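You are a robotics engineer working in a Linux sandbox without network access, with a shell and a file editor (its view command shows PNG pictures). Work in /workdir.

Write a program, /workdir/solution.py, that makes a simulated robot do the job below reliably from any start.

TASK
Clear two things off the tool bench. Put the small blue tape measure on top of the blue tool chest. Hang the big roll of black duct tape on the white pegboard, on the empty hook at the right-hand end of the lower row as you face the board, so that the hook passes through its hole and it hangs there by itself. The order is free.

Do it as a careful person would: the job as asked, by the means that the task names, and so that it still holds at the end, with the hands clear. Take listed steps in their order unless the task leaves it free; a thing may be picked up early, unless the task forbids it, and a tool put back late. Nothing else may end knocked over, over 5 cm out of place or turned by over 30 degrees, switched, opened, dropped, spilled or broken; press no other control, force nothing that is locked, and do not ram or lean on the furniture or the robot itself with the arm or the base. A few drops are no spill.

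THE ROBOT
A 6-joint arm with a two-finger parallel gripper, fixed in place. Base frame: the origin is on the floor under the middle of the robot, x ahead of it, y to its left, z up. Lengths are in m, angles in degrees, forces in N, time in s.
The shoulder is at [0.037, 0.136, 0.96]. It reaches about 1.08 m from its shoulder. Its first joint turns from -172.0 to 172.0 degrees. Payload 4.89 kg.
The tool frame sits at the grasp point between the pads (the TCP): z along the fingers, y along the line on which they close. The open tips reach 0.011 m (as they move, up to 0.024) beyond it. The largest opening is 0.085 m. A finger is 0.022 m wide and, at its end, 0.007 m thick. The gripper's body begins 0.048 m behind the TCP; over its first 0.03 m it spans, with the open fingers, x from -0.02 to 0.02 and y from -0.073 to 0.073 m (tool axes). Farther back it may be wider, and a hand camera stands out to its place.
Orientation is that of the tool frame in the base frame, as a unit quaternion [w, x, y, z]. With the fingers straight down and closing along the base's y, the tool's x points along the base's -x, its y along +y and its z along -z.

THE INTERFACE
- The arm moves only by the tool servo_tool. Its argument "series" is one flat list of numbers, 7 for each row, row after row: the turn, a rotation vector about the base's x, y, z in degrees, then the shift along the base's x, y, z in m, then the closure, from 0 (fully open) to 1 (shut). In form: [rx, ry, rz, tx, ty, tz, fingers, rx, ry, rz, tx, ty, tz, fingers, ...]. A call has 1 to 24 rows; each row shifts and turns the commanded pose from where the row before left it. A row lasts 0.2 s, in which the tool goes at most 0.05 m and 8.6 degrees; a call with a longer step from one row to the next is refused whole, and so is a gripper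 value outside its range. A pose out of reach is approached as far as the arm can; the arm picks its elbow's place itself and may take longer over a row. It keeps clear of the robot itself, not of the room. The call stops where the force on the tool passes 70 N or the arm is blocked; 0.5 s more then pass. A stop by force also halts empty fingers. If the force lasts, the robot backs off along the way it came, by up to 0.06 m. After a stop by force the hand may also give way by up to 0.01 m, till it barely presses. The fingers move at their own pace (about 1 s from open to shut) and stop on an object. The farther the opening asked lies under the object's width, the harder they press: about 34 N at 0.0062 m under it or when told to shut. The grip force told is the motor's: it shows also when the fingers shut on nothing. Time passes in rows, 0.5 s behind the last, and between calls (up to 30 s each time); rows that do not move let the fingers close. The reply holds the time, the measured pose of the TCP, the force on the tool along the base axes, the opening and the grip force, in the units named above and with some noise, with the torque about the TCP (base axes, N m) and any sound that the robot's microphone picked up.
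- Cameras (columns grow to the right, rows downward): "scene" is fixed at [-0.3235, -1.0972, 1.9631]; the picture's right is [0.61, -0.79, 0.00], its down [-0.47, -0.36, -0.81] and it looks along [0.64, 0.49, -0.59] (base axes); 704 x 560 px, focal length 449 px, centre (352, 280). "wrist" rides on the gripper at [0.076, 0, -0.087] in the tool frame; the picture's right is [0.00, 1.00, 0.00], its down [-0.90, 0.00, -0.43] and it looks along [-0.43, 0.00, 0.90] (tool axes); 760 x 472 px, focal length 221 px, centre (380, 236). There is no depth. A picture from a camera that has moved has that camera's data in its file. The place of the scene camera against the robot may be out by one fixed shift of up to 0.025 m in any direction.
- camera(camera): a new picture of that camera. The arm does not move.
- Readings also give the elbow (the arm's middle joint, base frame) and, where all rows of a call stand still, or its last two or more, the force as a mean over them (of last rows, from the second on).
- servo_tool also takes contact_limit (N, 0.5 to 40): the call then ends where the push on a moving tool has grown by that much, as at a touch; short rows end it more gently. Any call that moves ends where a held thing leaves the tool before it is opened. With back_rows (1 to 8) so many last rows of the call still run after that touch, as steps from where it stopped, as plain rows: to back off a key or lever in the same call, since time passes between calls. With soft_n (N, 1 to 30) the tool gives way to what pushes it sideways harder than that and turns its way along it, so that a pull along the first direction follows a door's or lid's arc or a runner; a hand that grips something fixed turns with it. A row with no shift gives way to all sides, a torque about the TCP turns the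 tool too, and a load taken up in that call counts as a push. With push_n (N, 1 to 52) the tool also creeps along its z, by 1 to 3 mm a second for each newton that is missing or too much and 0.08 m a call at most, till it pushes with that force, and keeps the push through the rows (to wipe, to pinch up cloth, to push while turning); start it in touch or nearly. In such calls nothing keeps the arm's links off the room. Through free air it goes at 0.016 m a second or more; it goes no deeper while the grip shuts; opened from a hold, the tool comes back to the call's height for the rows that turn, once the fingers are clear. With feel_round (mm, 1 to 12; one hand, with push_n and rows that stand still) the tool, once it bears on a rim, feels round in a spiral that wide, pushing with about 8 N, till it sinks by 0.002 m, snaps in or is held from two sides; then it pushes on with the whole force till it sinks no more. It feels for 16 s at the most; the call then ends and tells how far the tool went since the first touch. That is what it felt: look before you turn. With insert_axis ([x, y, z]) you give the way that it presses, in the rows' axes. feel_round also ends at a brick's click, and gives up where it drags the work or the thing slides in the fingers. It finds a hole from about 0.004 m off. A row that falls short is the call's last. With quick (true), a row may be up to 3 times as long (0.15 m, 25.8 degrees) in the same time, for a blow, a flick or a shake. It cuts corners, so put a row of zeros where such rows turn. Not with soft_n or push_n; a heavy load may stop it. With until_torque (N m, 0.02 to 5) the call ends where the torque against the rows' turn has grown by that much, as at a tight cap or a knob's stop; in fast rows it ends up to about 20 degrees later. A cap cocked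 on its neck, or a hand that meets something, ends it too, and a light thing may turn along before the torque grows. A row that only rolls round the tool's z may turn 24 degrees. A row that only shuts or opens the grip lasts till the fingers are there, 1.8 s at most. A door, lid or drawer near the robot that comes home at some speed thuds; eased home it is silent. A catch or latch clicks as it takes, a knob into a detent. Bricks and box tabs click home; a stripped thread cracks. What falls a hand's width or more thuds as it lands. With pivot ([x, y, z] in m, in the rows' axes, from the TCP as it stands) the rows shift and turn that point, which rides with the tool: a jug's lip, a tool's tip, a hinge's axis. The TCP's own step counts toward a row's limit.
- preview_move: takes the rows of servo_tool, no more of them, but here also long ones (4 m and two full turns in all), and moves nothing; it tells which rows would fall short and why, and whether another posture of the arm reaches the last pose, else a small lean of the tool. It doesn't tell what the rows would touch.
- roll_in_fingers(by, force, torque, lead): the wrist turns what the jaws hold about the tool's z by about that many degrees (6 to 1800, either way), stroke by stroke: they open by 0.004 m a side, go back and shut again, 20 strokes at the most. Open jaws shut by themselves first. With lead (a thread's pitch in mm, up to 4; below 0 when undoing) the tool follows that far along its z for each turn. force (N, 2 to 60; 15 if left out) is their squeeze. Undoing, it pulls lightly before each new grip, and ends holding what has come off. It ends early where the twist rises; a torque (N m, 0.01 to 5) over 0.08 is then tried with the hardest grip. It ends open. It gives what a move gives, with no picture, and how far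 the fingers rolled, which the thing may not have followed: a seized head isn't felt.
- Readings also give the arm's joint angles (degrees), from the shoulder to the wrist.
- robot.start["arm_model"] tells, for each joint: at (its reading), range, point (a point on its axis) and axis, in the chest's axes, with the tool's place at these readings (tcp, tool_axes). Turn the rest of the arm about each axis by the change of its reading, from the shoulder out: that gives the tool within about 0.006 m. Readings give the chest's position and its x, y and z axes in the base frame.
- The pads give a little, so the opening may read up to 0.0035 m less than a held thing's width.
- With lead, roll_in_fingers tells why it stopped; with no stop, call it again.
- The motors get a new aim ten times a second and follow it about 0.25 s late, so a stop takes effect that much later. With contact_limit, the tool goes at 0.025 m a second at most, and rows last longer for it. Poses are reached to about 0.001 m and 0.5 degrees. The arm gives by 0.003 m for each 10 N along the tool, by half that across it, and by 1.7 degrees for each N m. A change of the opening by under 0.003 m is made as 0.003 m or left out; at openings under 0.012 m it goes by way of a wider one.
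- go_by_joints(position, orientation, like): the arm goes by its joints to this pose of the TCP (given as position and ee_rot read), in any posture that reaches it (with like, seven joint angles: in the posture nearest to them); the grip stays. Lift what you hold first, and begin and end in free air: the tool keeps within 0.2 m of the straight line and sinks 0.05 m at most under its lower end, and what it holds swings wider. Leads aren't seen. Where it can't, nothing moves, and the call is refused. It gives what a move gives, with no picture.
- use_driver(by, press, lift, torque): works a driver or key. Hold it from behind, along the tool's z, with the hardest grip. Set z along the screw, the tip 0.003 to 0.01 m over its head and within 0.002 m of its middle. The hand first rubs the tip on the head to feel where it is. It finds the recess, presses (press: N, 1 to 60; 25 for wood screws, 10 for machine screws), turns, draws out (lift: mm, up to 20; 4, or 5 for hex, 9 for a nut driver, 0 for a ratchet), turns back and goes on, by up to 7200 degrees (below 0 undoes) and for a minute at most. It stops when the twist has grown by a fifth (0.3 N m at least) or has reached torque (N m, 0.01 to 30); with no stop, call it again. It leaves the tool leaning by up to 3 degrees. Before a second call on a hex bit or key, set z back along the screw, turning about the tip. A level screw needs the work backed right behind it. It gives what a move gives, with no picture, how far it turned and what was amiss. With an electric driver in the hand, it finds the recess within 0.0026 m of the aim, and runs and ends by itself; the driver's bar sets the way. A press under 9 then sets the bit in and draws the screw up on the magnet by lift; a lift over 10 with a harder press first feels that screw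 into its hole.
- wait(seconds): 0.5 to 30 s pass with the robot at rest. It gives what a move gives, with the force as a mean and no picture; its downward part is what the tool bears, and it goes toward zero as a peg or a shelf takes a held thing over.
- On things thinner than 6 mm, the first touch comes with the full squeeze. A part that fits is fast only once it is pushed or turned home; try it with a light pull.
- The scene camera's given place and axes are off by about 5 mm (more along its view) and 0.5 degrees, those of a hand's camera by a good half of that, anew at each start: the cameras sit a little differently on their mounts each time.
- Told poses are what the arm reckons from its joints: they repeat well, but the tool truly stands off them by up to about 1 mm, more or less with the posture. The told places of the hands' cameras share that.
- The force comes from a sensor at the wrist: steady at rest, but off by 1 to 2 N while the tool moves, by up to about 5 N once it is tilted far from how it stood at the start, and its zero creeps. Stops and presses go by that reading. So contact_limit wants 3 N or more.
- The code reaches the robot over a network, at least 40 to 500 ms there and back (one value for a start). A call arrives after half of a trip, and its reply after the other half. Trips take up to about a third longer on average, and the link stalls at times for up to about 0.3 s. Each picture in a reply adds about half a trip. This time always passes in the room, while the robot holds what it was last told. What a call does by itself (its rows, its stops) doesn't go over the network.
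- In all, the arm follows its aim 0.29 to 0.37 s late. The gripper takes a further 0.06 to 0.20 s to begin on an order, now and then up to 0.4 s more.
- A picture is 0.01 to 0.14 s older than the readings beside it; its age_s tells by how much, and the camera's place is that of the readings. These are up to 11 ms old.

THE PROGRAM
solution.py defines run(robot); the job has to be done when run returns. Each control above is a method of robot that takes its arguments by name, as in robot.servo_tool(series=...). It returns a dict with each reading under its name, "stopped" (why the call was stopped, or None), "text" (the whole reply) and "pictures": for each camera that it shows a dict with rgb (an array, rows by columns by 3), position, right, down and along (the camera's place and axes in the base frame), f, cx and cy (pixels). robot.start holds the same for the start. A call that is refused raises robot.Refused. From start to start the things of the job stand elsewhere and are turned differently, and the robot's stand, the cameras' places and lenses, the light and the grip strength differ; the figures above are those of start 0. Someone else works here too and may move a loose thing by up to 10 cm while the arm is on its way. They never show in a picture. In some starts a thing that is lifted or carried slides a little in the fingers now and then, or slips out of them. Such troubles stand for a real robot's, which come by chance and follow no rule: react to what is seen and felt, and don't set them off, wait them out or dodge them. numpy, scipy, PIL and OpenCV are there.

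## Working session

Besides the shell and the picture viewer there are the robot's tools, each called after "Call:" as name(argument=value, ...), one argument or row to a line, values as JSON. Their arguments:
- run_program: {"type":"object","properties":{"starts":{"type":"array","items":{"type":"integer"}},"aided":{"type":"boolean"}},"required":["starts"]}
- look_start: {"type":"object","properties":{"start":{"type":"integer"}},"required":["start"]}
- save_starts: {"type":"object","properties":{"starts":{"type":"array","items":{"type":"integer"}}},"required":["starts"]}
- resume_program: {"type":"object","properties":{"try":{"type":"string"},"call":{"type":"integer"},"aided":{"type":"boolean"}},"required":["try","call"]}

Start 0 reads:
time_s: 0.0
position: [0.5056, 0.2098, 1.2291]
ee_rot: [0.0, 0.0, 1.0, 0.0]
contact_force: [0.0, 0.0, 0.0]
ft_torque: [0.0, 0.0, 0.0]
finger_gap: 0.0852
grip_force: 0.1
joint angles: [9.4, -1.1, 0.0, 78.4, 77.2, 90.0, 9.4]
elbow: [0.051, 0.0058, 1.385]
chest position: [-0.0, 0.0002, 0.96]
chest axes: [[1.0, 0.0, 0.0], [0.0, 1.0, 0.0], [0.0, 0.0, 1.0]]
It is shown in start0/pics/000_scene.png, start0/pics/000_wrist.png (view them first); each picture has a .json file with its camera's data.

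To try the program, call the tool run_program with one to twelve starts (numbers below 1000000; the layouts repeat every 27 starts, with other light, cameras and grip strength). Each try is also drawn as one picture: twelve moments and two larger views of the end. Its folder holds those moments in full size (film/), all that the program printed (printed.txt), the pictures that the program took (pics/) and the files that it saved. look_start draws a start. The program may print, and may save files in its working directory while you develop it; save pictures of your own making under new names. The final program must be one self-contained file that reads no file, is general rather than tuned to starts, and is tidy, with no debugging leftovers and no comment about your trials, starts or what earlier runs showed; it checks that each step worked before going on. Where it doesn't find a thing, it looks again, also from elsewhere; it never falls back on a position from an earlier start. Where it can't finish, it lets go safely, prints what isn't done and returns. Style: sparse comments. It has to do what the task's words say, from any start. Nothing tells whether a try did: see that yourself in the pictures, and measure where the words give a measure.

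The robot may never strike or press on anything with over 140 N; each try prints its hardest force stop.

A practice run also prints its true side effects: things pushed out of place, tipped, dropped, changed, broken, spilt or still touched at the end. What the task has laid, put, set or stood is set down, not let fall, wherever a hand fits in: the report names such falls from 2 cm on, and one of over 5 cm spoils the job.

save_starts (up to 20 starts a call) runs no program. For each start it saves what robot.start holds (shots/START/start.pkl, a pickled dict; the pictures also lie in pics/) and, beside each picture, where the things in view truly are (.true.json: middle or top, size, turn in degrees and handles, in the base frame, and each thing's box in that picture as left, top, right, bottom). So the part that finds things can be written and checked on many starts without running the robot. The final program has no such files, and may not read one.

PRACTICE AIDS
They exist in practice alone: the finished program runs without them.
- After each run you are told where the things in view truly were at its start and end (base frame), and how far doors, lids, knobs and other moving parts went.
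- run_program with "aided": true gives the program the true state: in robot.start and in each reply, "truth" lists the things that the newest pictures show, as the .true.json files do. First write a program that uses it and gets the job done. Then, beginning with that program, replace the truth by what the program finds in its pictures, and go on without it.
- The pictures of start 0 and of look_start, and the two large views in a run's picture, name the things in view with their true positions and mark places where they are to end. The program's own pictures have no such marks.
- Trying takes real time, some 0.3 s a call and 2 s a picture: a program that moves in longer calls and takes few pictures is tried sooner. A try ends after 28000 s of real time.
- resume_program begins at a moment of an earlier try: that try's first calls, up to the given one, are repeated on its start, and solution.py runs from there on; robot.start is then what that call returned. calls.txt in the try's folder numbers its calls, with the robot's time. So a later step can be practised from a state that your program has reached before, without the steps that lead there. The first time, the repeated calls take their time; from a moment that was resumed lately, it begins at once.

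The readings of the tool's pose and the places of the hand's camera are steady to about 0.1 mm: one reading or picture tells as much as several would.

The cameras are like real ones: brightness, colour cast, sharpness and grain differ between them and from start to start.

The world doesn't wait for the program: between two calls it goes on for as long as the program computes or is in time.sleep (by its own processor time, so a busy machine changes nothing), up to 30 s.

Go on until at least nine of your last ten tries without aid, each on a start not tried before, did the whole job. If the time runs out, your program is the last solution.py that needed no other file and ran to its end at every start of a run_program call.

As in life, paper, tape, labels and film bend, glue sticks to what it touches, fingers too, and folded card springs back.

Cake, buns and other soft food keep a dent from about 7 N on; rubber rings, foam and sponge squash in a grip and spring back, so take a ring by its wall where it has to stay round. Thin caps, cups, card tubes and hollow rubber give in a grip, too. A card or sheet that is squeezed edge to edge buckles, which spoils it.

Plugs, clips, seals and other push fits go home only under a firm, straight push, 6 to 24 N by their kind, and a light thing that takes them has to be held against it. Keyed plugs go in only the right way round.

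```bash
cd /workdir; ls -laR . | head -50; cat start0/pics/*.json; nproc; python3 -V; pip list 2>/dev/null
```

```text
.:
total 16
drwxr-xr-x  4 agent agent 4096 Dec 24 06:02 .
drwxr-xr-x 22 root  root  4096 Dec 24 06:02 ..
drwxr-xr-x  2 agent agent 4096 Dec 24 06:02 pics
drwxr-xr-x  3 agent agent 4096 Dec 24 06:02 start0

./pics:
total 8
drwxr-xr-x 2 agent agent 4096 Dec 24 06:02 .
drwxr-xr-x 4 agent agent 4096 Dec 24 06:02 ..

./start0:
total 12
drwxr-xr-x 3 agent agent 4096 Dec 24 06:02 .
drwxr-xr-x 4 agent agent 4096 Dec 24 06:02 ..
drwxr-xr-x 2 agent agent 4096 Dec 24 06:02 pics

./start0/pics:
total 1068
drwxr-xr-x 2 agent agent   4096 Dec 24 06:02 .
drwxr-xr-x 3 agent agent   4096 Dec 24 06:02 ..
-rw-r--r-- 1 agent agent    198 Jan  1  1970 000_scene.json
-rw-r--r-- 1 agent agent 641414 Jan  1  1970 000_scene.png
-rw-r--r-- 1 agent agent    193 Jan  1  1970 000_wrist.json
-rw-r--r-- 1 agent agent 432108 Jan  1  1970 000_wrist.png
{"position": [-0.3235, -1.0972, 1.9631], "right": [0.6077, -0.7941, 0.0], "down": [-0.4677, -0.358, -0.8081], "along": [0.6418, 0.4911, -0.589], "f": 449.0, "cx": 352.0, "cy": 280.0, "age_s": 0.036}{"position": [0.4286, 0.2093, 1.3162], "right": [-0.0012, 1.0, 0.0012], "down": [0.902, 0.0005, 0.4318], "along": [0.4318, 0.0016, -0.902], "f": 221.2, "cx": 380.0, "cy": 236.0, "age_s": 0.019}2
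Python 3.13.15
```

View /workdir/start0/pics/000_scene.png

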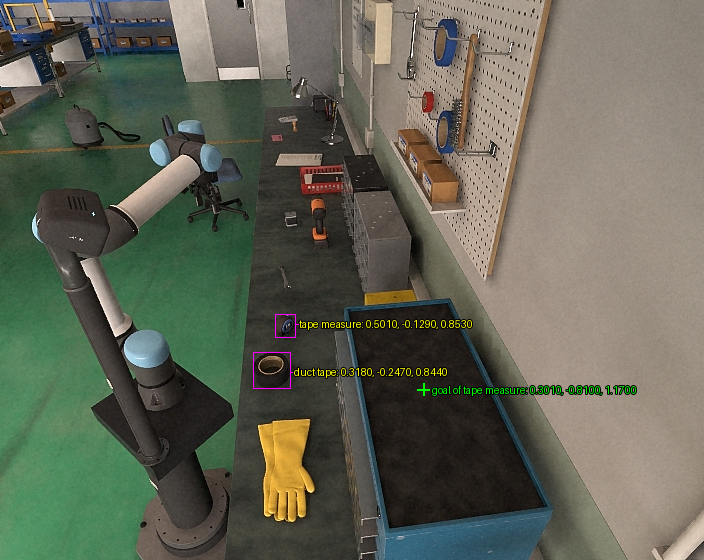

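View /workdir/start0/pics/000_wrist.png

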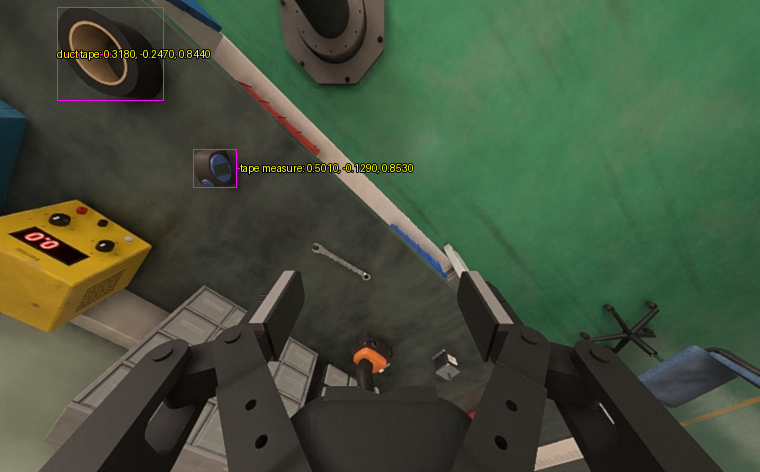

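Call:
save_starts(
  starts=[0,1,2,3,4,5,6,7,8,9,10,11,12,13,14,15,16,17,18,19],
)

```text
shots/0: start.pkl, pics/000_scene.true.json, pics/000_wrist.true.json
shots/1: start.pkl, pics/000_scene.true.json, pics/000_wrist.true.json
shots/2: start.pkl, pics/000_scene.true.json, pics/000_wrist.true.json
shots/3: start.pkl, pics/000_scene.true.json, pics/000_wrist.true.json
shots/4: start.pkl, pics/000_scene.true.json, pics/000_wrist.true.json
shots/5: start.pkl, pics/000_scene.true.json, pics/000_wrist.true.json
shots/6: start.pkl, pics/000_scene.true.json, pics/000_wrist.true.json
shots/7: start.pkl, pics/000_scene.true.json, pics/000_wrist.true.json
shots/8: start.pkl, pics/000_scene.true.json, pics/000_wrist.true.json
shots/9: start.pkl, pics/000_scene.true.json, pics/000_wrist.true.json
shots/10: start.pkl, pics/000_scene.true.json, pics/000_wrist.true.json
shots/11: start.pkl, pics/000_scene.true.json, pics/000_wrist.true.json
shots/12: start.pkl, pics/000_scene.true.json, pics/000_wrist.true.json
shots/13: start.pkl, pics/000_scene.true.json, pics/000_wrist.true.json
shots/14: start.pkl, pics/000_scene.true.json, pics/000_wrist.true.json
shots/15: start.pkl, pics/000_scene.true.json, pics/000_wrist.true.json
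shots/16: start.pkl, pics/000_scene.true.json, pics/000_wrist.true.json
shots/17: start.pkl, pics/000_scene.true.json, pics/000_wrist.true.json
shots/18: start.pkl, pics/000_scene.true.json, pics/000_wrist.true.json
shots/19: start.pkl, pics/000_scene.true.json, pics/000_wrist.true.json
```

Call:
look_start(
  start=1,
)

```text
time_s: 0.0
position: [0.5044, 0.0583, 1.2293]
ee_rot: [0.0, 0.0, 1.0, -0.001]
contact_force: [0.0, 0.0, 0.0]
ft_torque: [0.0, 0.0, 0.0]
finger_gap: 0.0853
grip_force: 0.1
joint angles: [-9.8, -7.3, 0.0, 84.1, 76.8, 90.1, -9.8]
elbow: [0.0081, 0.0162, 1.3819]
chest position: [0.0001, -0.0001, 0.9603]
chest axes: [[1.0, 0.0, 0.0], [0.0, 1.0, 0.0], [0.0, 0.0, 1.0]]
pictures: runs/002_start1/pics/000_scene.png, runs/002_start1/pics/000_wrist.png
```

Call:
save_starts(
  starts=[20,21,22,23,24,25,26,27,28,29,30,31,32,33,34,35,36,37,38,39],
)

```text
shots/20: start.pkl, pics/000_scene.true.json, pics/000_wrist.true.json
shots/21: start.pkl, pics/000_scene.true.json, pics/000_wrist.true.json
shots/22: start.pkl, pics/000_scene.true.json, pics/000_wrist.true.json
shots/23: start.pkl, pics/000_scene.true.json, pics/000_wrist.true.json
shots/24: start.pkl, pics/000_scene.true.json, pics/000_wrist.true.json
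shots/25: start.pkl, pics/000_scene.true.json, pics/000_wrist.true.json
shots/26: start.pkl, pics/000_scene.true.json, pics/000_wrist.true.json
shots/27: start.pkl, pics/000_scene.true.json, pics/000_wrist.true.json
shots/28: start.pkl, pics/000_scene.true.json, pics/000_wrist.true.json
shots/29: start.pkl, pics/000_scene.true.json, pics/000_wrist.true.json
shots/30: start.pkl, pics/000_scene.true.json, pics/000_wrist.true.json
shots/31: start.pkl, pics/000_scene.true.json, pics/000_wrist.true.json
shots/32: start.pkl, pics/000_scene.true.json, pics/000_wrist.true.json
shots/33: start.pkl, pics/000_scene.true.json, pics/000_wrist.true.json
shots/34: start.pkl, pics/000_scene.true.json, pics/000_wrist.true.json
shots/35: start.pkl, pics/000_scene.true.json, pics/000_wrist.true.json
shots/36: start.pkl, pics/000_scene.true.json, pics/000_wrist.true.json
shots/37: start.pkl, pics/000_scene.true.json, pics/000_wrist.true.json
shots/38: start.pkl, pics/000_scene.true.json, pics/000_wrist.true.json
shots/39: start.pkl, pics/000_scene.true.json, pics/000_wrist.true.json
```

```bash
cd /workdir; cat shots/0/pics/*.true.json; echo; python3 -c "
import pickle
d=pickle.load(open('shots/0/start.pkl','rb'))
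for k,v in d.items():
    if k!='pictures': print(k,v)
print({k:{a:b for a,b in v.items() if a!='rgb'} for k,v in d['pictures'].items()})
import cv2,scipy,numpy;print(cv2.__version__,scipy.__version__,numpy.__version__)
"; python3 -c "import matplotlib; print(matplotlib.__version__)"; python3 -c "import sklearn"; python3 -c "import torch"; free -g; which gcc g++ cc
```

```text
{"time_s": 0.0, "things": [{"name": "tape measure", "centre": [0.501, -0.129, 0.853], "size": [0.072, 0.032, 0.067], "yaw": 1.0, "tilt": 1, "foot_top_z": [0.82, 0.887], "box": [275, 314, 295, 337]}, {"name": "tool chest top", "top": [0.301, -0.81, 1.17], "size": [0.576, 0.276], "yaw": -135.0}, {"name": "duct tape", "centre": [0.318, -0.247, 0.844], "size": [0.115, 0.115, 0.048], "yaw": 45.0, "tilt": 0, "foot_top_z": [0.82, 0.868], "box": [253, 352, 290, 388]}, {"name": "bottom right pegboard hook", "top": [0.603, -0.7, 1.603], "size": [0.006, 0.042], "yaw": -135.0}]}{"time_s": 0.0, "things": [{"name": "tape measure", "centre": [0.501, -0.129, 0.853], "size": [0.072, 0.032, 0.067], "yaw": 1.0, "tilt": 1, "foot_top_z": [0.82, 0.887], "box": [193, 149, 236, 187]}, {"name": "tool chest top", "top": [0.301, -0.81, 1.17], "size": [0.576, 0.276], "yaw": -135.0}, {"name": "duct tape", "centre": [0.318, -0.247, 0.844], "size": [0.115, 0.115, 0.048], "yaw": 45.0, "tilt": 0, "foot_top_z": [0.82, 0.868], "box": [57, 7, 163, 100]}, {"name": "bottom right pegboard hook", "top": [0.603, -0.7, 1.603], "size": [0.006, 0.042], "yaw": -135.0}]}
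stopped None
text time_s: 0.0
position: [0.5056, 0.2098, 1.2291]
ee_rot: [0.0, 0.0, 1.0, 0.0]
contact_force: [0.0, 0.0, 0.0]
ft_torque: [0.0, 0.0, 0.0]
finger_gap: 0.0852
grip_force: 0.1
joint angles: [9.4, -1.1, 0.0, 78.4, 77.2, 90.0, 9.4]
elbow: [0.051, 0.0058, 1.385]
chest position: [-0.0, 0.0002, 0.96]
chest axes: [[1.0, 0.0, 0.0], [0.0, 1.0, 0.0], [0.0, 0.0, 1.0]]
time_s 0.0
position [0.5056, 0.2098, 1.2291]
ee_rot [0.0, 0.0, 1.0, 0.0]
contact_force [0.0, 0.0, 0.0]
ft_torque [0.0, 0.0, 0.0]
finger_gap 0.0852
grip_force 0.1
joint angles [9.4, -1.1, 0.0, 78.4, 77.2, 90.0, 9.4]
elbow [0.051, 0.0058, 1.385]
chest position [-0.0, 0.0002, 0.96]
chest axes [[1.0, 0.0, 0.0], [0.0, 1.0, 0.0], [0.0, 0.0, 1.0]]
arm_model {'at': [9.43, -1.11, 0.0, 78.38, 77.23, 89.99, 9.41], 'range': [[-170.0, 170.0], [-95.0, 112.0], [0.0, 0.0], [2.0, 164.0], [-66.0, 273.0], [-170.0, 170.0], [-175.0, 175.0]], 'point': [[0.06, 0.0, 0.0], [0.0374, 0.1361, 0.0], [0.0374, 0.1361, 0.0], [0.0507, 0.0056, 0.4249], [0.4279, 0.0682, 0.5113], [0.4071, 0.1935, 0.5113], [0.5057, 0.2099, 0.4112]], 'axis': [[0.0, 0.0, 1.0], [-0.1639, 0.9865, 0.0], [0.0, 0.0, 0.0], [-0.1639, 0.9865, 0.0], [0.1639, -0.9865, 0.0], [-0.9865, -0.1639, 0.0006], [-0.0006, 0.0, -1.0]], 'slides': [False, False, False, False, False, False, False], 'tcp': [0.5056, 0.2099, 0.2692], 'tool_axes': [[-1.0, -0.0004, 0.0006], [-0.0004, 1.0, 0.0], [-0.0006, 0.0, -1.0]]}
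{'scene': {'position': array([-0.3235, -1.0972,  1.9631]), 'right': array([ 0.6077, -0.7941,  0.    ]), 'down': array([-0.4677, -0.358 , -0.8081]), 'along': array([ 0.6418,  0.4911, -0.589 ]), 'f': 449.0, 'cx': 352.0, 'cy': 280.0, 'age_s': 0.036}, 'wrist': {'position': array([0.4286, 0.2093, 1.3162]), 'right': array([-0.0012,  1.    ,  0.0012]), 'down': array([9.020e-01, 5.000e-04, 4.318e-01]), 'along': array([ 0.4318,  0.0016, -0.902 ]), 'f': 221.2, 'cx': 380.0, 'cy': 236.0, 'age_s': 0.019}}
4.12.0 1.16.1 2.3.5
               total        used        free      shared  buff/cache   available
Mem:               3           0           3           0           0           3
Swap:              0           0           0Traceback (most recent call last):
  File "<string>", line 1, in <module>
    import matplotlib; print(matplotlib.__version__)
    ^^^^^^^^^^^^^^^^^
ModuleNotFoundError: No module named 'matplotlib'
Traceback (most recent call last):
  File "<string>", line 1, in <module>
    import sklearn
ModuleNotFoundError: No module named 'sklearn'
Traceback (most recent call last):
  File "<string>", line 1, in <module>
    import torch
ModuleNotFoundError: No module named 'torch'
which: no gcc in (/usr/local/sbin:/usr/local/bin:/usr/sbin:/usr/bin:/sbin:/bin)
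which: no g++ in (/usr/local/sbin:/usr/local/bin:/usr/sbin:/usr/bin:/sbin:/bin)
which: no cc in (/usr/local/sbin:/usr/local/bin:/usr/sbin:/usr/bin:/sbin:/bin)
```

View /workdir/runs/002_start1/pics/000_scene.png

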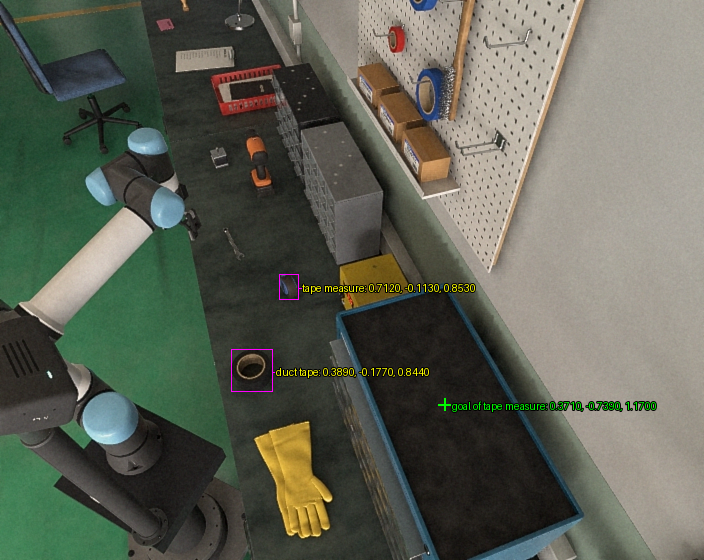

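```bash
cd /workdir; mkdir -p dev viz; cat > dev/summ.py <<'E'
import pickle,json,numpy as np,cv2
for s in range(40):
    d=pickle.load(open(f'shots/{s}/start.pkl','rb'))
    t={}
    for c in('scene','wrist'):
        for x in json.load(open(f'shots/{s}/pics/000_{c}.true.json'))['things']: t.setdefault(x['name'],x)
    sc=d['pictures']['scene']
    print(s,'pos',d['position'],'cam',sc['position'],sc['along'],sc['f'],sc['rgb'].shape,'wf',d['pictures']['wrist']['f'], d['chest position'])
    print('    ',' | '.join(f"{k[:6]} {v.get('centre',v.get('top'))} {v['size']} {v['yaw']} {v.get('tilt','')}" for k,v in t.items()))
for c in('scene','wrist'):
  for p in range(2):
    ims=[cv2.resize(pickle.load(open(f'shots/{s}/start.pkl','rb'))['pictures'][c]['rgb'][...,::-1],(470,374) if c=='scene' else (470,292),interpolation=cv2.INTER_AREA) for s in range(p*16,p*16+16)]
    cv2.imwrite(f'viz/m_{c}{p}.jpg',np.vstack([np.hstack(ims[i*4:i*4+4]) for i in range(4)]))
E
python3 dev/summ.py
```

```text
0 pos [0.5056, 0.2098, 1.2291] cam [-0.3235 -1.0972  1.9631] [ 0.6418  0.4911 -0.589 ] 449.0 (560, 704, 3) wf 221.2 [-0.0, 0.0002, 0.96]
     tape m [0.501, -0.129, 0.853] [0.072, 0.032, 0.067] 1.0 1 | tool c [0.301, -0.81, 1.17] [0.576, 0.276] -135.0  | duct t [0.318, -0.247, 0.844] [0.115, 0.115, 0.048] 45.0 0 | bottom [0.603, -0.7, 1.603] [0.006, 0.042] -135.0 
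1 pos [0.5044, 0.0583, 1.2293] cam [-0.1695 -0.7827  2.2138] [ 0.5684  0.2706 -0.777 ] 515.5 (560, 704, 3) wf 221.2 [0.0001, -0.0001, 0.9603]
     tape m [0.712, -0.113, 0.853] [0.072, 0.032, 0.067] 60.0 1 | tool c [0.371, -0.739, 1.17] [0.576, 0.276] -135.0  | duct t [0.389, -0.177, 0.844] [0.115, 0.115, 0.048] 45.0 0 | bottom [0.674, -0.629, 1.603] [0.006, 0.042] -135.0 
2 pos [0.5108, 0.166, 1.2297] cam [-0.5269 -1.39    2.1768] [ 0.5628  0.5714 -0.5974] 620.1 (560, 704, 3) wf 221.2 [-0.0001, 0.0001, 0.96]
     tape m [0.33, -0.115, 0.853] [0.072, 0.032, 0.067] 36.0 1 | tool c [0.265, -0.845, 1.17] [0.576, 0.276] -135.0  | duct t [0.283, -0.283, 0.844] [0.115, 0.115, 0.048] 45.0 0 | bottom [0.568, -0.735, 1.603] [0.006, 0.042] -135.0 
3 pos [0.51, 0.1757, 1.2295] cam [ 0.979  -0.1447  2.1967] [-0.5774 -0.231  -0.7831] 584.8 (560, 704, 3) wf 221.2 [0.0, 0.0, 0.9601]
     tape m [0.499, -0.216, 0.853] [0.072, 0.032, 0.067] 67.0 1 | tool c [0.265, -0.845, 1.17] [0.576, 0.276] -135.0  | duct t [0.283, -0.283, 0.844] [0.115, 0.115, 0.048] 45.0 0 | bottom [0.568, -0.735, 1.603] [0.006, 0.042] -135.0 
4 pos [0.5113, 0.1365, 1.2293] cam [0.6278 0.7794 2.0813] [-0.0648 -0.6857 -0.725 ] 428.2 (560, 704, 3) wf 221.2 [-0.0001, -0.0001, 0.9601]Traceback (most recent call last):
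  File "/workdir/dev/summ.py", line 9, in <module>
    print('    ',' | '.join(f"{k[:6]} {v.get('centre',v.get('top'))} {v['size']} {v['yaw']} {v.get('tilt','')}" for k,v in t.items()))
                 ~~~~~~~~~~^^^^^^^^^^^^^^^^^^^^^^^^^^^^^^^^^^^^^^^^^^^^^^^^^^^^^^^^^^^^^^^^^^^^^^^^^^^^^^^^^^^^^^^^^^^^^^^^^^^^^^^^^^
  File "/workdir/dev/summ.py", line 9, in <genexpr>
    print('    ',' | '.join(f"{k[:6]} {v.get('centre',v.get('top'))} {v['size']} {v['yaw']} {v.get('tilt','')}" for k,v in t.items()))
                                                                      ~^^^^^^^^
KeyError: 'size'
```

```bash
cd /workdir; sed -i "s/{v\['size'\]} {v\['yaw'\]}/{v.get('size')} {v.get('yaw')}/" dev/summ.py; python3 dev/summ.py; cat shots/4/pics/*.true.json
```

```text
0 pos [0.5056, 0.2098, 1.2291] cam [-0.3235 -1.0972  1.9631] [ 0.6418  0.4911 -0.589 ] 449.0 (560, 704, 3) wf 221.2 [-0.0, 0.0002, 0.96]
     tape m [0.501, -0.129, 0.853] [0.072, 0.032, 0.067] 1.0 1 | tool c [0.301, -0.81, 1.17] [0.576, 0.276] -135.0  | duct t [0.318, -0.247, 0.844] [0.115, 0.115, 0.048] 45.0 0 | bottom [0.603, -0.7, 1.603] [0.006, 0.042] -135.0 
1 pos [0.5044, 0.0583, 1.2293] cam [-0.1695 -0.7827  2.2138] [ 0.5684  0.2706 -0.777 ] 515.5 (560, 704, 3) wf 221.2 [0.0001, -0.0001, 0.9603]
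     tape m [0.712, -0.113, 0.853] [0.072, 0.032, 0.067] 60.0 1 | tool c [0.371, -0.739, 1.17] [0.576, 0.276] -135.0  | duct t [0.389, -0.177, 0.844] [0.115, 0.115, 0.048] 45.0 0 | bottom [0.674, -0.629, 1.603] [0.006, 0.042] -135.0 
2 pos [0.5108, 0.166, 1.2297] cam [-0.5269 -1.39    2.1768] [ 0.5628  0.5714 -0.5974] 620.1 (560, 704, 3) wf 221.2 [-0.0001, 0.0001, 0.96]
     tape m [0.33, -0.115, 0.853] [0.072, 0.032, 0.067] 36.0 1 | tool c [0.265, -0.845, 1.17] [0.576, 0.276] -135.0  | duct t [0.283, -0.283, 0.844] [0.115, 0.115, 0.048] 45.0 0 | bottom [0.568, -0.735, 1.603] [0.006, 0.042] -135.0 
3 pos [0.51, 0.1757, 1.2295] cam [ 0.979  -0.1447  2.1967] [-0.5774 -0.231  -0.7831] 584.8 (560, 704, 3) wf 221.2 [0.0, 0.0, 0.9601]
     tape m [0.499, -0.216, 0.853] [0.072, 0.032, 0.067] 67.0 1 | tool c [0.265, -0.845, 1.17] [0.576, 0.276] -135.0  | duct t [0.283, -0.283, 0.844] [0.115, 0.115, 0.048] 45.0 0 | bottom [0.568, -0.735, 1.603] [0.006, 0.042] -135.0 
4 pos [0.5113, 0.1365, 1.2293] cam [0.6278 0.7794 2.0813] [-0.0648 -0.6857 -0.725 ] 428.2 (560, 704, 3) wf 221.2 [-0.0001, -0.0001, 0.9601]
     tape m [0.417, 0.437, 0.853] [0.072, 0.032, 0.067] 28.0 1 | tool c [0.785, -0.36, 1.17] [0.576, 0.276] -90.0  | duct t [0.4, 0.05, 0.844] [0.115, 0.115, 0.048] 90.0 0 | bottom [0.921, -0.068, 1.603] [0.006, 0.042] -90.0  | batter [0.731, 0.108, 0.898] None None  | batter [0.731, 0.193, 0.898] None None  | batter [0.821, 0.15, 0.905] [0.17, 0.189, 0.17] -90.0 0
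5 pos [0.5079, 0.1951, 1.2294] cam [-0.4586 -0.7743  2.0547] [ 0.7868  0.1935 -0.5861] 563.4 (560, 704, 3) wf 221.2 [0.0, 0.0001, 0.9598]
     tape m [0.487, -0.284, 0.853] [0.072, 0.032, 0.067] 37.0 1 | tool c [0.301, -0.81, 1.17] [0.576, 0.276] -135.0  | duct t [0.318, -0.247, 0.844] [0.115, 0.115, 0.048] 45.0 0 | bottom [0.603, -0.7, 1.603] [0.006, 0.042] -135.0 
6 pos [0.5092, 0.1853, 1.2295] cam [-0.0344 -1.138   2.1805] [ 0.3168  0.4486 -0.8357] 424.5 (560, 704, 3) wf 221.2 [-0.0002, -0.0001, 0.96]
     tape m [0.614, -0.246, 0.853] [0.072, 0.032, 0.067] -134.0 1 | tool c [0.265, -0.845, 1.17] [0.576, 0.276] -135.0  | duct t [0.283, -0.283, 0.844] [0.115, 0.115, 0.048] 45.0 0 | bottom [0.568, -0.735, 1.603] [0.006, 0.042] -135.0 
7 pos [0.5084, 0.0823, 1.2286] cam [ 0.6372 -1.1367  1.8929] [ 0.0149  0.8529 -0.5219] 453.1 (560, 704, 3) wf 221.2 [-0.0, -0.0, 0.96]
     tape m [0.57, 0.218, 0.853] [0.072, 0.032, 0.067] -157.0 1 | tool c [0.785, -0.41, 1.17] [0.576, 0.276] -90.0  | duct t [0.4, 0.0, 0.844] [0.115, 0.115, 0.048] 90.0 0 | bottom [0.921, -0.118, 1.603] [0.006, 0.042] -90.0  | batter [0.731, 0.058, 0.898] None None  | batter [0.731, 0.143, 0.898] None None 
8 pos [0.5051, 0.2138, 1.2297] cam [-0.2998 -1.1775  1.8949] [ 0.6175  0.5704 -0.5416] 434.1 (560, 704, 3) wf 221.2 [0.0, 0.0001, 0.9601]
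     tape m [0.546, -0.134, 0.853] [0.072, 0.032, 0.067] 162.0 1 | tool c [0.301, -0.81, 1.17] [0.576, 0.276] -135.0  | duct t [0.318, -0.247, 0.844] [0.115, 0.115, 0.048] 45.0 0 | bottom [0.603, -0.7, 1.603] [0.006, 0.042] -135.0 
9 pos [0.3767, 0.1973, 1.2297] cam [-0.1511 -1.173   2.0355] [ 0.4534  0.5566 -0.6961] 410.1 (560, 704, 3) wf 221.2 [-0.0002, 0.0, 0.9602]
     tape m [0.594, -0.108, 0.853] [0.072, 0.032, 0.067] 56.0 1 | tool c [0.301, -0.81, 1.17] [0.576, 0.276] -135.0  | duct t [0.318, -0.247, 0.844] [0.115, 0.115, 0.048] 45.0 0 | bottom [0.603, -0.7, 1.603] [0.006, 0.042] -135.0 
10 pos [0.5079, 0.1978, 1.2292] cam [-0.8455 -0.9468  2.1129] [ 0.8374  0.266  -0.4775] 769.3 (560, 704, 3) wf 221.2 [0.0001, 0.0003, 0.96]
     tape m [0.367, -0.105, 0.853] [0.072, 0.032, 0.067] 69.0 1 | tool c [0.301, -0.81, 1.17] [0.576, 0.276] -135.0  | duct t [0.318, -0.247, 0.844] [0.115, 0.115, 0.048] 45.0 0 | bottom [0.603, -0.7, 1.603] [0.006, 0.042] -135.0 
11 pos [0.4962, 0.0217, 1.2296] cam [-0.4877 -1.4408  2.0058] [ 0.5951  0.6518 -0.4701] 634.3 (560, 704, 3) wf 221.2 [-0.0, 0.0001, 0.9601]
     tape m [0.639, -0.165, 0.853] [0.072, 0.032, 0.067] 103.0 1 | tool c [0.336, -0.774, 1.17] [0.576, 0.276] -135.0  | duct t [0.354, -0.212, 0.844] [0.115, 0.115, 0.048] 45.0 0 | bottom [0.638, -0.664, 1.603] [0.006, 0.042] -135.0 
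12 pos [0.5082, 0.0846, 1.2303] cam [0.7732 0.6181 1.8435] [-0.21   -0.8329 -0.512 ] 439.2 (560, 704, 3) wf 221.2 [0.0001, 0.0, 0.96]
     tape m [0.563, 0.032, 0.853] [0.072, 0.032, 0.067] 17.0 1 | tool c [0.785, -0.36, 1.17] [0.576, 0.276] -90.0  | duct t [0.4, 0.05, 0.844] [0.115, 0.115, 0.048] 90.0 0 | bottom [0.921, -0.068, 1.603] [0.006, 0.042] -90.0  | batter [0.731, 0.108, 0.898] None None  | batter [0.731, 0.193, 0.898] None None 
13 pos [0.3762, 0.2011, 1.2294] cam [0.8496 0.1082 2.1584] [-0.427  -0.4441 -0.7877] 450.8 (560, 704, 3) wf 221.2 [0.0002, -0.0, 0.9602]
     tape m [0.498, 0.041, 0.853] [0.072, 0.032, 0.067] -156.0 1 | tool c [0.301, -0.81, 1.17] [0.576, 0.276] -135.0  | duct t [0.318, -0.247, 0.844] [0.115, 0.115, 0.048] 45.0 0 | bottom [0.603, -0.7, 1.603] [0.006, 0.042] -135.0 
14 pos [0.5079, 0.1961, 1.2293] cam [1.0744 0.1551 1.9483] [-0.676  -0.4854 -0.5545] 494.1 (560, 704, 3) wf 221.2 [0.0001, 0.0, 0.96]
     tape m [0.373, -0.134, 0.853] [0.072, 0.032, 0.067] -156.0 1 | tool c [0.301, -0.81, 1.17] [0.576, 0.276] -135.0  | duct t [0.318, -0.247, 0.844] [0.115, 0.115, 0.048] 45.0 0 | bottom [0.603, -0.7, 1.603] [0.006, 0.042] -135.0 
15 pos [0.5064, 0.2071, 1.2288] cam [-0.295  -1.0105  2.0782] [ 0.6064  0.411  -0.6807] 464.8 (560, 704, 3) wf 221.2 [-0.0, 0.0001, 0.96]
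     tape m [0.44, -0.092, 0.853] [0.072, 0.032, 0.067] 33.0 1 | tool c [0.301, -0.81, 1.17] [0.576, 0.276] -135.0  | duct t [0.318, -0.247, 0.844] [0.115, 0.115, 0.048] 45.0 0 | bottom [0.603, -0.7, 1.603] [0.006, 0.042] -135.0 
16 pos [0.507, 0.2014, 1.2295] cam [0.7539 0.4079 1.9426] [-0.2737 -0.7414 -0.6127] 388.0 (560, 704, 3) wf 221.2 [0.0, 0.0001, 0.96]
     tape m [0.541, -0.276, 0.853] [0.072, 0.032, 0.067] -122.0 1 | tool c [0.301, -0.81, 1.17] [0.576, 0.276] -135.0  | duct t [0.318, -0.247, 0.844] [0.115, 0.115, 0.048] 45.0 0 | bottom [0.603, -0.7, 1.603] [0.006, 0.042] -135.0 
17 pos [0.4981, 0.03, 1.2291] cam [-0.468   0.5911  1.8623] [ 0.8083 -0.1876 -0.5581] 379.3 (560, 704, 3) wf 221.2 [0.0002, 0.0, 0.96]
     tape m [0.04, 0.552, 0.853] [0.072, 0.032, 0.067] 45.0 1 | tool c [0.81, 0.301, 1.17] [0.576, 0.276] -45.0  | duct t [0.247, 0.318, 0.844] [0.115, 0.115, 0.048] 135.0 0 | bottom [0.7, 0.603, 1.603] [0.006, 0.042] -45.0  | top to [0.757, 0.248, 1.1] None None  | second [0.757, 0.248, 1.031] None None  | rubber [0.531, 0.103, 0.828] [0.31, 0.146, 0.017] -45.0 0 | third  [0.757, 0.248, 0.961] None None 
18 pos [0.501, 0.0395, 1.2289] cam [-0.467  -0.5979  2.0891] [ 0.8047  0.0497 -0.5916] 590.1 (560, 704, 3) wf 221.2 [0.0001, 0.0001, 0.9599]
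     tape m [0.688, -0.023, 0.853] [0.072, 0.032, 0.067] -96.0 1 | tool c [0.336, -0.774, 1.17] [0.576, 0.276] -135.0  | duct t [0.354, -0.212, 0.844] [0.115, 0.115, 0.048] 45.0 0 | bottom [0.638, -0.664, 1.603] [0.006, 0.042] -135.0 
19 pos [0.4939, 0.0126, 1.2299] cam [-0.4599 -0.7749  1.9863] [ 0.8247  0.2101 -0.5251] 563.5 (560, 704, 3) wf 221.2 [-0.0, -0.0, 0.9599]
     tape m [0.626, -0.26, 0.853] [0.072, 0.032, 0.067] 56.0 1 | tool c [0.336, -0.774, 1.17] [0.576, 0.276] -135.0  | duct t [0.354, -0.212, 0.844] [0.115, 0.115, 0.048] 45.0 0 | bottom [0.638, -0.664, 1.603] [0.006, 0.042] -135.0 
20 pos [0.3791, 0.1781, 1.2293] cam [-0.1308 -1.0806  2.1226] [ 0.4282  0.4703 -0.7717] 421.7 (560, 704, 3) wf 221.2 [-0.0001, -0.0001, 0.9601]
     tape m [0.497, -0.318, 0.853] [0.072, 0.032, 0.067] 135.0 1 | tool c [0.301, -0.81, 1.17] [0.576, 0.276] -135.0  | duct t [0.318, -0.247, 0.844] [0.115, 0.115, 0.048] 45.0 0 | bottom [0.603, -0.7, 1.603] [0.006, 0.042] -135.0 
21 pos [0.5077, 0.1962, 1.2292] cam [-0.4904 -0.7542  2.0278] [ 0.8139  0.1758 -0.5537] 568.3 (560, 704, 3) wf 221.2 [0.0001, 0.0001, 0.96]
     tape m [0.511, -0.296, 0.853] [0.072, 0.032, 0.067] 102.0 1 | tool c [0.301, -0.81, 1.17] [0.576, 0.276] -135.0  | duct t [0.318, -0.247, 0.844] [0.115, 0.115, 0.048] 45.0 0 | bottom [0.603, -0.7, 1.603] [0.006, 0.042] -135.0 
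22 pos [0.3753, 0.2026, 1.2297] cam [-0.419  -1.0535  1.9519] [ 0.7177  0.438  -0.5413] 491.9 (560, 704, 3) wf 221.2 [-0.0001, 0.0002, 0.9599]
     tape m [0.673, -0.106, 0.853] [0.072, 0.032, 0.067] 125.0 1 | tool c [0.301, -0.81, 1.17] [0.576, 0.276] -135.0  | duct t [0.318, -0.247, 0.844] [0.115, 0.115, 0.048] 45.0 0 | bottom [0.603, -0.7, 1.603] [0.006, 0.042] -135.0 
23 pos [0.5087, 0.1868, 1.2297] cam [-0.4791 -0.9339  1.93  ] [ 0.8027  0.3239 -0.5007] 524.7 (560, 704, 3) wf 221.2 [0.0, 0.0, 0.96]
     tape m [0.457, -0.348, 0.853] [0.072, 0.032, 0.067] -68.0 1 | tool c [0.301, -0.81, 1.17] [0.576, 0.276] -135.0  | duct t [0.318, -0.247, 0.844] [0.115, 0.115, 0.048] 45.0 0 | bottom [0.603, -0.7, 1.603] [0.006, 0.042] -135.0 
24 pos [0.3768, 0.1974, 1.2298] cam [-0.4338 -0.9968  1.9725] [ 0.753   0.3745 -0.541 ] 515.7 (560, 704, 3) wf 221.2 [-0.0, -0.0002, 0.9601]
     tape m [0.58, -0.103, 0.853] [0.072, 0.032, 0.067] -127.0 1 | tool c [0.336, -0.845, 1.17] [0.576, 0.276] -135.0  | duct t [0.354, -0.283, 0.844] [0.115, 0.115, 0.048] 45.0 0 | bottom [0.638, -0.735, 1.603] [0.006, 0.042] -135.0 
25 pos [0.5086, 0.1901, 1.2297] cam [-0.1067 -1.1573  2.1456] [ 0.3744  0.4808 -0.7929] 422.7 (560, 704, 3) wf 221.2 [0.0001, -0.0, 0.9601]
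     tape m [0.472, -0.013, 0.853] [0.072, 0.032, 0.067] 156.0 1 | tool c [0.265, -0.845, 1.17] [0.576, 0.276] -135.0  | duct t [0.283, -0.283, 0.844] [0.115, 0.115, 0.048] 45.0 0 | bottom [0.568, -0.735, 1.603] [0.006, 0.042] -135.0 
26 pos [0.5068, 0.2048, 1.2295] cam [-0.0746 -1.0701  2.1826] [ 0.3691  0.4354 -0.8211] 431.9 (560, 704, 3) wf 221.2 [-0.0001, 0.0, 0.96]
     tape m [0.405, -0.08, 0.853] [0.072, 0.032, 0.067] -143.0 1 | tool c [0.301, -0.81, 1.17] [0.576, 0.276] -135.0  | duct t [0.318, -0.247, 0.844] [0.115, 0.115, 0.048] 45.0 0 | bottom [0.603, -0.7, 1.603] [0.006, 0.042] -135.0 
27 pos [0.5057, 0.2099, 1.2297] cam [ 0.9327 -0.0496  2.2052] [-0.5011 -0.302  -0.811 ] 554.9 (560, 704, 3) wf 221.2 [-0.0, 0.0, 0.96]
     tape m [0.501, -0.129, 0.853] [0.072, 0.032, 0.067] 1.0 1 | tool c [0.301, -0.81, 1.17] [0.576, 0.276] -135.0  | duct t [0.318, -0.247, 0.844] [0.115, 0.115, 0.048] 45.0 0 | bottom [0.603, -0.7, 1.603] [0.006, 0.042] -135.0 
28 pos [0.5038, 0.0587, 1.2289] cam [-0.2047 -0.8221  2.1742] [ 0.5973  0.304  -0.7422] 504.6 (560, 704, 3) wf 221.2 [-0.0002, 0.0001, 0.9598]
     tape m [0.712, -0.113, 0.853] [0.072, 0.032, 0.067] 60.0 1 | tool c [0.371, -0.739, 1.17] [0.576, 0.276] -135.0  | duct t [0.389, -0.177, 0.844] [0.115, 0.115, 0.048] 45.0 0 | bottom [0.674, -0.629, 1.603] [0.006, 0.042] -135.0 
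29 pos [0.5103, 0.1657, 1.2302] cam [-0.4479 -0.8912  2.1097] [ 0.7044  0.2862 -0.6495] 534.7 (560, 704, 3) wf 221.2 [0.0, -0.0001, 0.96]
     tape m [0.33, -0.115, 0.853] [0.072, 0.032, 0.067] 36.0 1 | tool c [0.265, -0.845, 1.17] [0.576, 0.276] -135.0  | duct t [0.283, -0.283, 0.844] [0.115, 0.115, 0.048] 45.0 0 | bottom [0.568, -0.735, 1.603] [0.006, 0.042] -135.0 
30 pos [0.5098, 0.1758, 1.2293] cam [-0.4492 -0.5116  2.1772] [ 0.7063 -0.1734 -0.6864] 556.3 (560, 704, 3) wf 221.2 [-0.0001, 0.0001, 0.96]
     tape m [0.499, -0.216, 0.853] [0.072, 0.032, 0.067] 67.0 1 | tool c [0.265, -0.845, 1.17] [0.576, 0.276] -135.0  | duct t [0.283, -0.283, 0.844] [0.115, 0.115, 0.048] 45.0 0 | bottom [0.568, -0.735, 1.603] [0.006, 0.042] -135.0 
31 pos [0.5114, 0.1368, 1.2291] cam [ 0.3595 -1.0691  1.9081] [ 0.2886  0.8315 -0.4747] 532.2 (560, 704, 3) wf 221.2 [0.0001, -0.0, 0.96]
     tape m [0.417, 0.437, 0.853] [0.072, 0.032, 0.067] 28.0 1 | tool c [0.785, -0.36, 1.17] [0.576, 0.276] -90.0  | duct t [0.4, 0.05, 0.844] [0.115, 0.115, 0.048] 90.0 0 | bottom [0.921, -0.068, 1.603] [0.006, 0.042] -90.0  | batter [0.731, 0.108, 0.898] None None  | batter [0.731, 0.193, 0.898] None None  | batter [0.821, 0.15, 0.905] [0.17, 0.189, 0.17] -90.0 0
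32 pos [0.5081, 0.1947, 1.2296] cam [ 0.0288 -1.0717  2.2086] [ 0.2905  0.412  -0.8636] 430.1 (560, 704, 3) wf 221.2 [-0.0, -0.0002, 0.96]
     tape m [0.487, -0.284, 0.853] [0.072, 0.032, 0.067] 37.0 1 | tool c [0.301, -0.81, 1.17] [0.576, 0.276] -135.0  | duct t [0.318, -0.247, 0.844] [0.115, 0.115, 0.048] 45.0 0 | bottom [0.603, -0.7, 1.603] [0.006, 0.042] -135.0 
33 pos [0.5088, 0.1854, 1.2295] cam [-0.2939 -1.2357  1.9078] [ 0.5716  0.5951 -0.5649] 421.5 (560, 704, 3) wf 221.2 [0.0001, -0.0001, 0.9599]
     tape m [0.614, -0.246, 0.853] [0.072, 0.032, 0.067] -134.0 1 | tool c [0.265, -0.845, 1.17] [0.576, 0.276] -135.0  | duct t [0.283, -0.283, 0.844] [0.115, 0.115, 0.048] 45.0 0 | bottom [0.568, -0.735, 1.603] [0.006, 0.042] -135.0 
34 pos [0.5077, 0.0821, 1.2294] cam [-0.1376 -0.748   1.9732] [ 0.708   0.482  -0.5161] 535.3 (560, 704, 3) wf 221.2 [-0.0, 0.0, 0.9601]
     tape m [0.57, 0.218, 0.853] [0.072, 0.032, 0.067] -157.0 1 | tool c [0.785, -0.41, 1.17] [0.576, 0.276] -90.0  | duct t [0.4, 0.0, 0.844] [0.115, 0.115, 0.048] 90.0 0 | bottom [0.921, -0.118, 1.603] [0.006, 0.042] -90.0  | batter [0.731, 0.058, 0.898] None None  | batter [0.731, 0.143, 0.898] None None 
35 pos [0.5051, 0.2142, 1.2292] cam [ 0.0549 -1.1537  2.1544] [ 0.2837  0.4881 -0.8254] 413.6 (560, 704, 3) wf 221.2 [0.0001, -0.0001, 0.96]
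     tape m [0.546, -0.134, 0.853] [0.072, 0.032, 0.067] 162.0 1 | tool c [0.301, -0.81, 1.17] [0.576, 0.276] -135.0  | duct t [0.318, -0.247, 0.844] [0.115, 0.115, 0.048] 45.0 0 | bottom [0.603, -0.7, 1.603] [0.006, 0.042] -135.0 
36 pos [0.377, 0.1969, 1.2291] cam [-0.0484 -1.2277  2.0357] [ 0.3777  0.5884 -0.7149] 396.2 (560, 704, 3) wf 221.2 [0.0002, 0.0, 0.9599]
     tape m [0.594, -0.108, 0.853] [0.072, 0.032, 0.067] 56.0 1 | tool c [0.301, -0.81, 1.17] [0.576, 0.276] -135.0  | duct t [0.318, -0.247, 0.844] [0.115, 0.115, 0.048] 45.0 0 | bottom [0.603, -0.7, 1.603] [0.006, 0.042] -135.0 
37 pos [0.5074, 0.1982, 1.2296] cam [0.9074 0.2015 2.0847] [-0.5021 -0.5561 -0.6623] 517.4 (560, 704, 3) wf 221.2 [-0.0, 0.0, 0.9599]
     tape m [0.367, -0.105, 0.853] [0.072, 0.032, 0.067] 69.0 1 | tool c [0.301, -0.81, 1.17] [0.576, 0.276] -135.0  | duct t [0.318, -0.247, 0.844] [0.115, 0.115, 0.048] 45.0 0 | bottom [0.603, -0.7, 1.603] [0.006, 0.042] -135.0 
38 pos [0.4962, 0.0214, 1.2296] cam [ 1.8000e-03 -1.1283e+00  2.1224e+00] [ 0.3499  0.5146 -0.7828] 413.4 (560, 704, 3) wf 221.2 [0.0001, -0.0002, 0.96]
     tape m [0.639, -0.165, 0.853] [0.072, 0.032, 0.067] 103.0 1 | tool c [0.336, -0.774, 1.17] [0.576, 0.276] -135.0  | duct t [0.354, -0.212, 0.844] [0.115, 0.115, 0.048] 45.0 0 | bottom [0.638, -0.664, 1.603] [0.006, 0.042] -135.0 
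39 pos [0.5085, 0.0843, 1.2292] cam [0.6735 0.5884 1.9222] [-0.0917 -0.7922 -0.6034] 453.7 (560, 704, 3) wf 221.2 [0.0001, -0.0, 0.96]
     tape m [0.563, 0.032, 0.853] [0.072, 0.032, 0.067] 17.0 1 | tool c [0.785, -0.36, 1.17] [0.576, 0.276] -90.0  | duct t [0.4, 0.05, 0.844] [0.115, 0.115, 0.048] 90.0 0 | bottom [0.921, -0.068, 1.603] [0.006, 0.042] -90.0  | batter [0.731, 0.108, 0.898] None None  | batter [0.731, 0.193, 0.898] None None 
{"time_s": 0.0, "things": [{"name": "tape measure", "centre": [0.417, 0.437, 0.853], "size": [0.072, 0.032, 0.067], "yaw": 28.0, "tilt": 1, "foot_top_z": [0.82, 0.887], "box": [401, 486, 429, 516]}, {"name": "tool chest top", "top": [0.785, -0.36, 1.17], "size": [0.576, 0.276], "yaw": -90.0}, {"name": "duct tape", "centre": [0.4, 0.05, 0.844], "size": [0.115, 0.115, 0.048], "yaw": 90.0, "tilt": 0, "foot_top_z": [0.82, 0.868], "box": [379, 356, 415, 394]}, {"name": "bottom right pegboard hook", "top": [0.921, -0.068, 1.603], "size": [0.006, 0.042], "yaw": -90.0}, {"name": "battery charger amps knob", "centre": [0.731, 0.108, 0.898], "handles": [[0.729, 0.108, 0.898]], "moves": "turns", "axis": [1.0, 0.0, 0.0], "pivot": [0.739, 0.108, 0.898], "now": 0.0, "shut_open": [0.0, 270.0], "box": [293, 387, 299, 396]}, {"name": "battery charger volts knob", "centre": [0.731, 0.193, 0.898], "handles": [[0.729, 0.193, 0.898]], "moves": "turns", "axis": [1.0, 0.0, 0.0], "pivot": [0.739, 0.193, 0.898], "now": 0.0, "shut_open": [0.0, 270.0], "box": [293, 413, 299, 422]}, {"name": "battery charger", "centre": [0.821, 0.15, 0.905], "size": [0.17, 0.189, 0.17], "yaw": -90.0, "tilt": 0, "foot_top_z": [0.82, 0.99], "box": [225, 365, 299, 447]}]}{"time_s": 0.0, "things": [{"name": "tape measure", "centre": [0.417, 0.437, 0.853], "size": [0.072, 0.032, 0.067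], "yaw": 28.0, "tilt": 1, "foot_top_z": [0.82, 0.887], "box": [520, 97, 564, 142]}, {"name": "tool chest top", "top": [0.785, -0.36, 1.17], "size": [0.576, 0.276], "yaw": -90.0}, {"name": "duct tape", "centre": [0.4, 0.05, 0.844], "size": [0.115, 0.115, 0.048], "yaw": 90.0, "tilt": 0, "foot_top_z": [0.82, 0.868], "box": [297, 67, 364, 144]}, {"name": "bottom right pegboard hook", "top": [0.921, -0.068, 1.603], "size": [0.006, 0.042], "yaw": -90.0}, {"name": "battery charger amps knob", "centre": [0.731, 0.108, 0.898], "handles": [[0.729, 0.108, 0.898]], "moves": "turns", "axis": [1.0, 0.0, 0.0], "pivot": [0.739, 0.108, 0.898], "now": 0.0, "shut_open": [0.0, 270.0], "box": [360, 268, 372, 280]}, {"name": "battery charger volts knob", "centre": [0.731, 0.193, 0.898], "handles": [[0.729, 0.193, 0.898]], "moves": "turns", "axis": [1.0, 0.0, 0.0], "pivot": [0.739, 0.193, 0.898], "now": 0.0, "shut_open": [0.0, 270.0], "box": [397, 269, 409, 280]}, {"name": "battery charger", "centre": [0.821, 0.15, 0.905], "size": [0.17, 0.189, 0.17], "yaw": -90.0, "tilt": 0, "foot_top_z": [0.82, 0.99], "box": [342, 261, 429, 364]}]}
```

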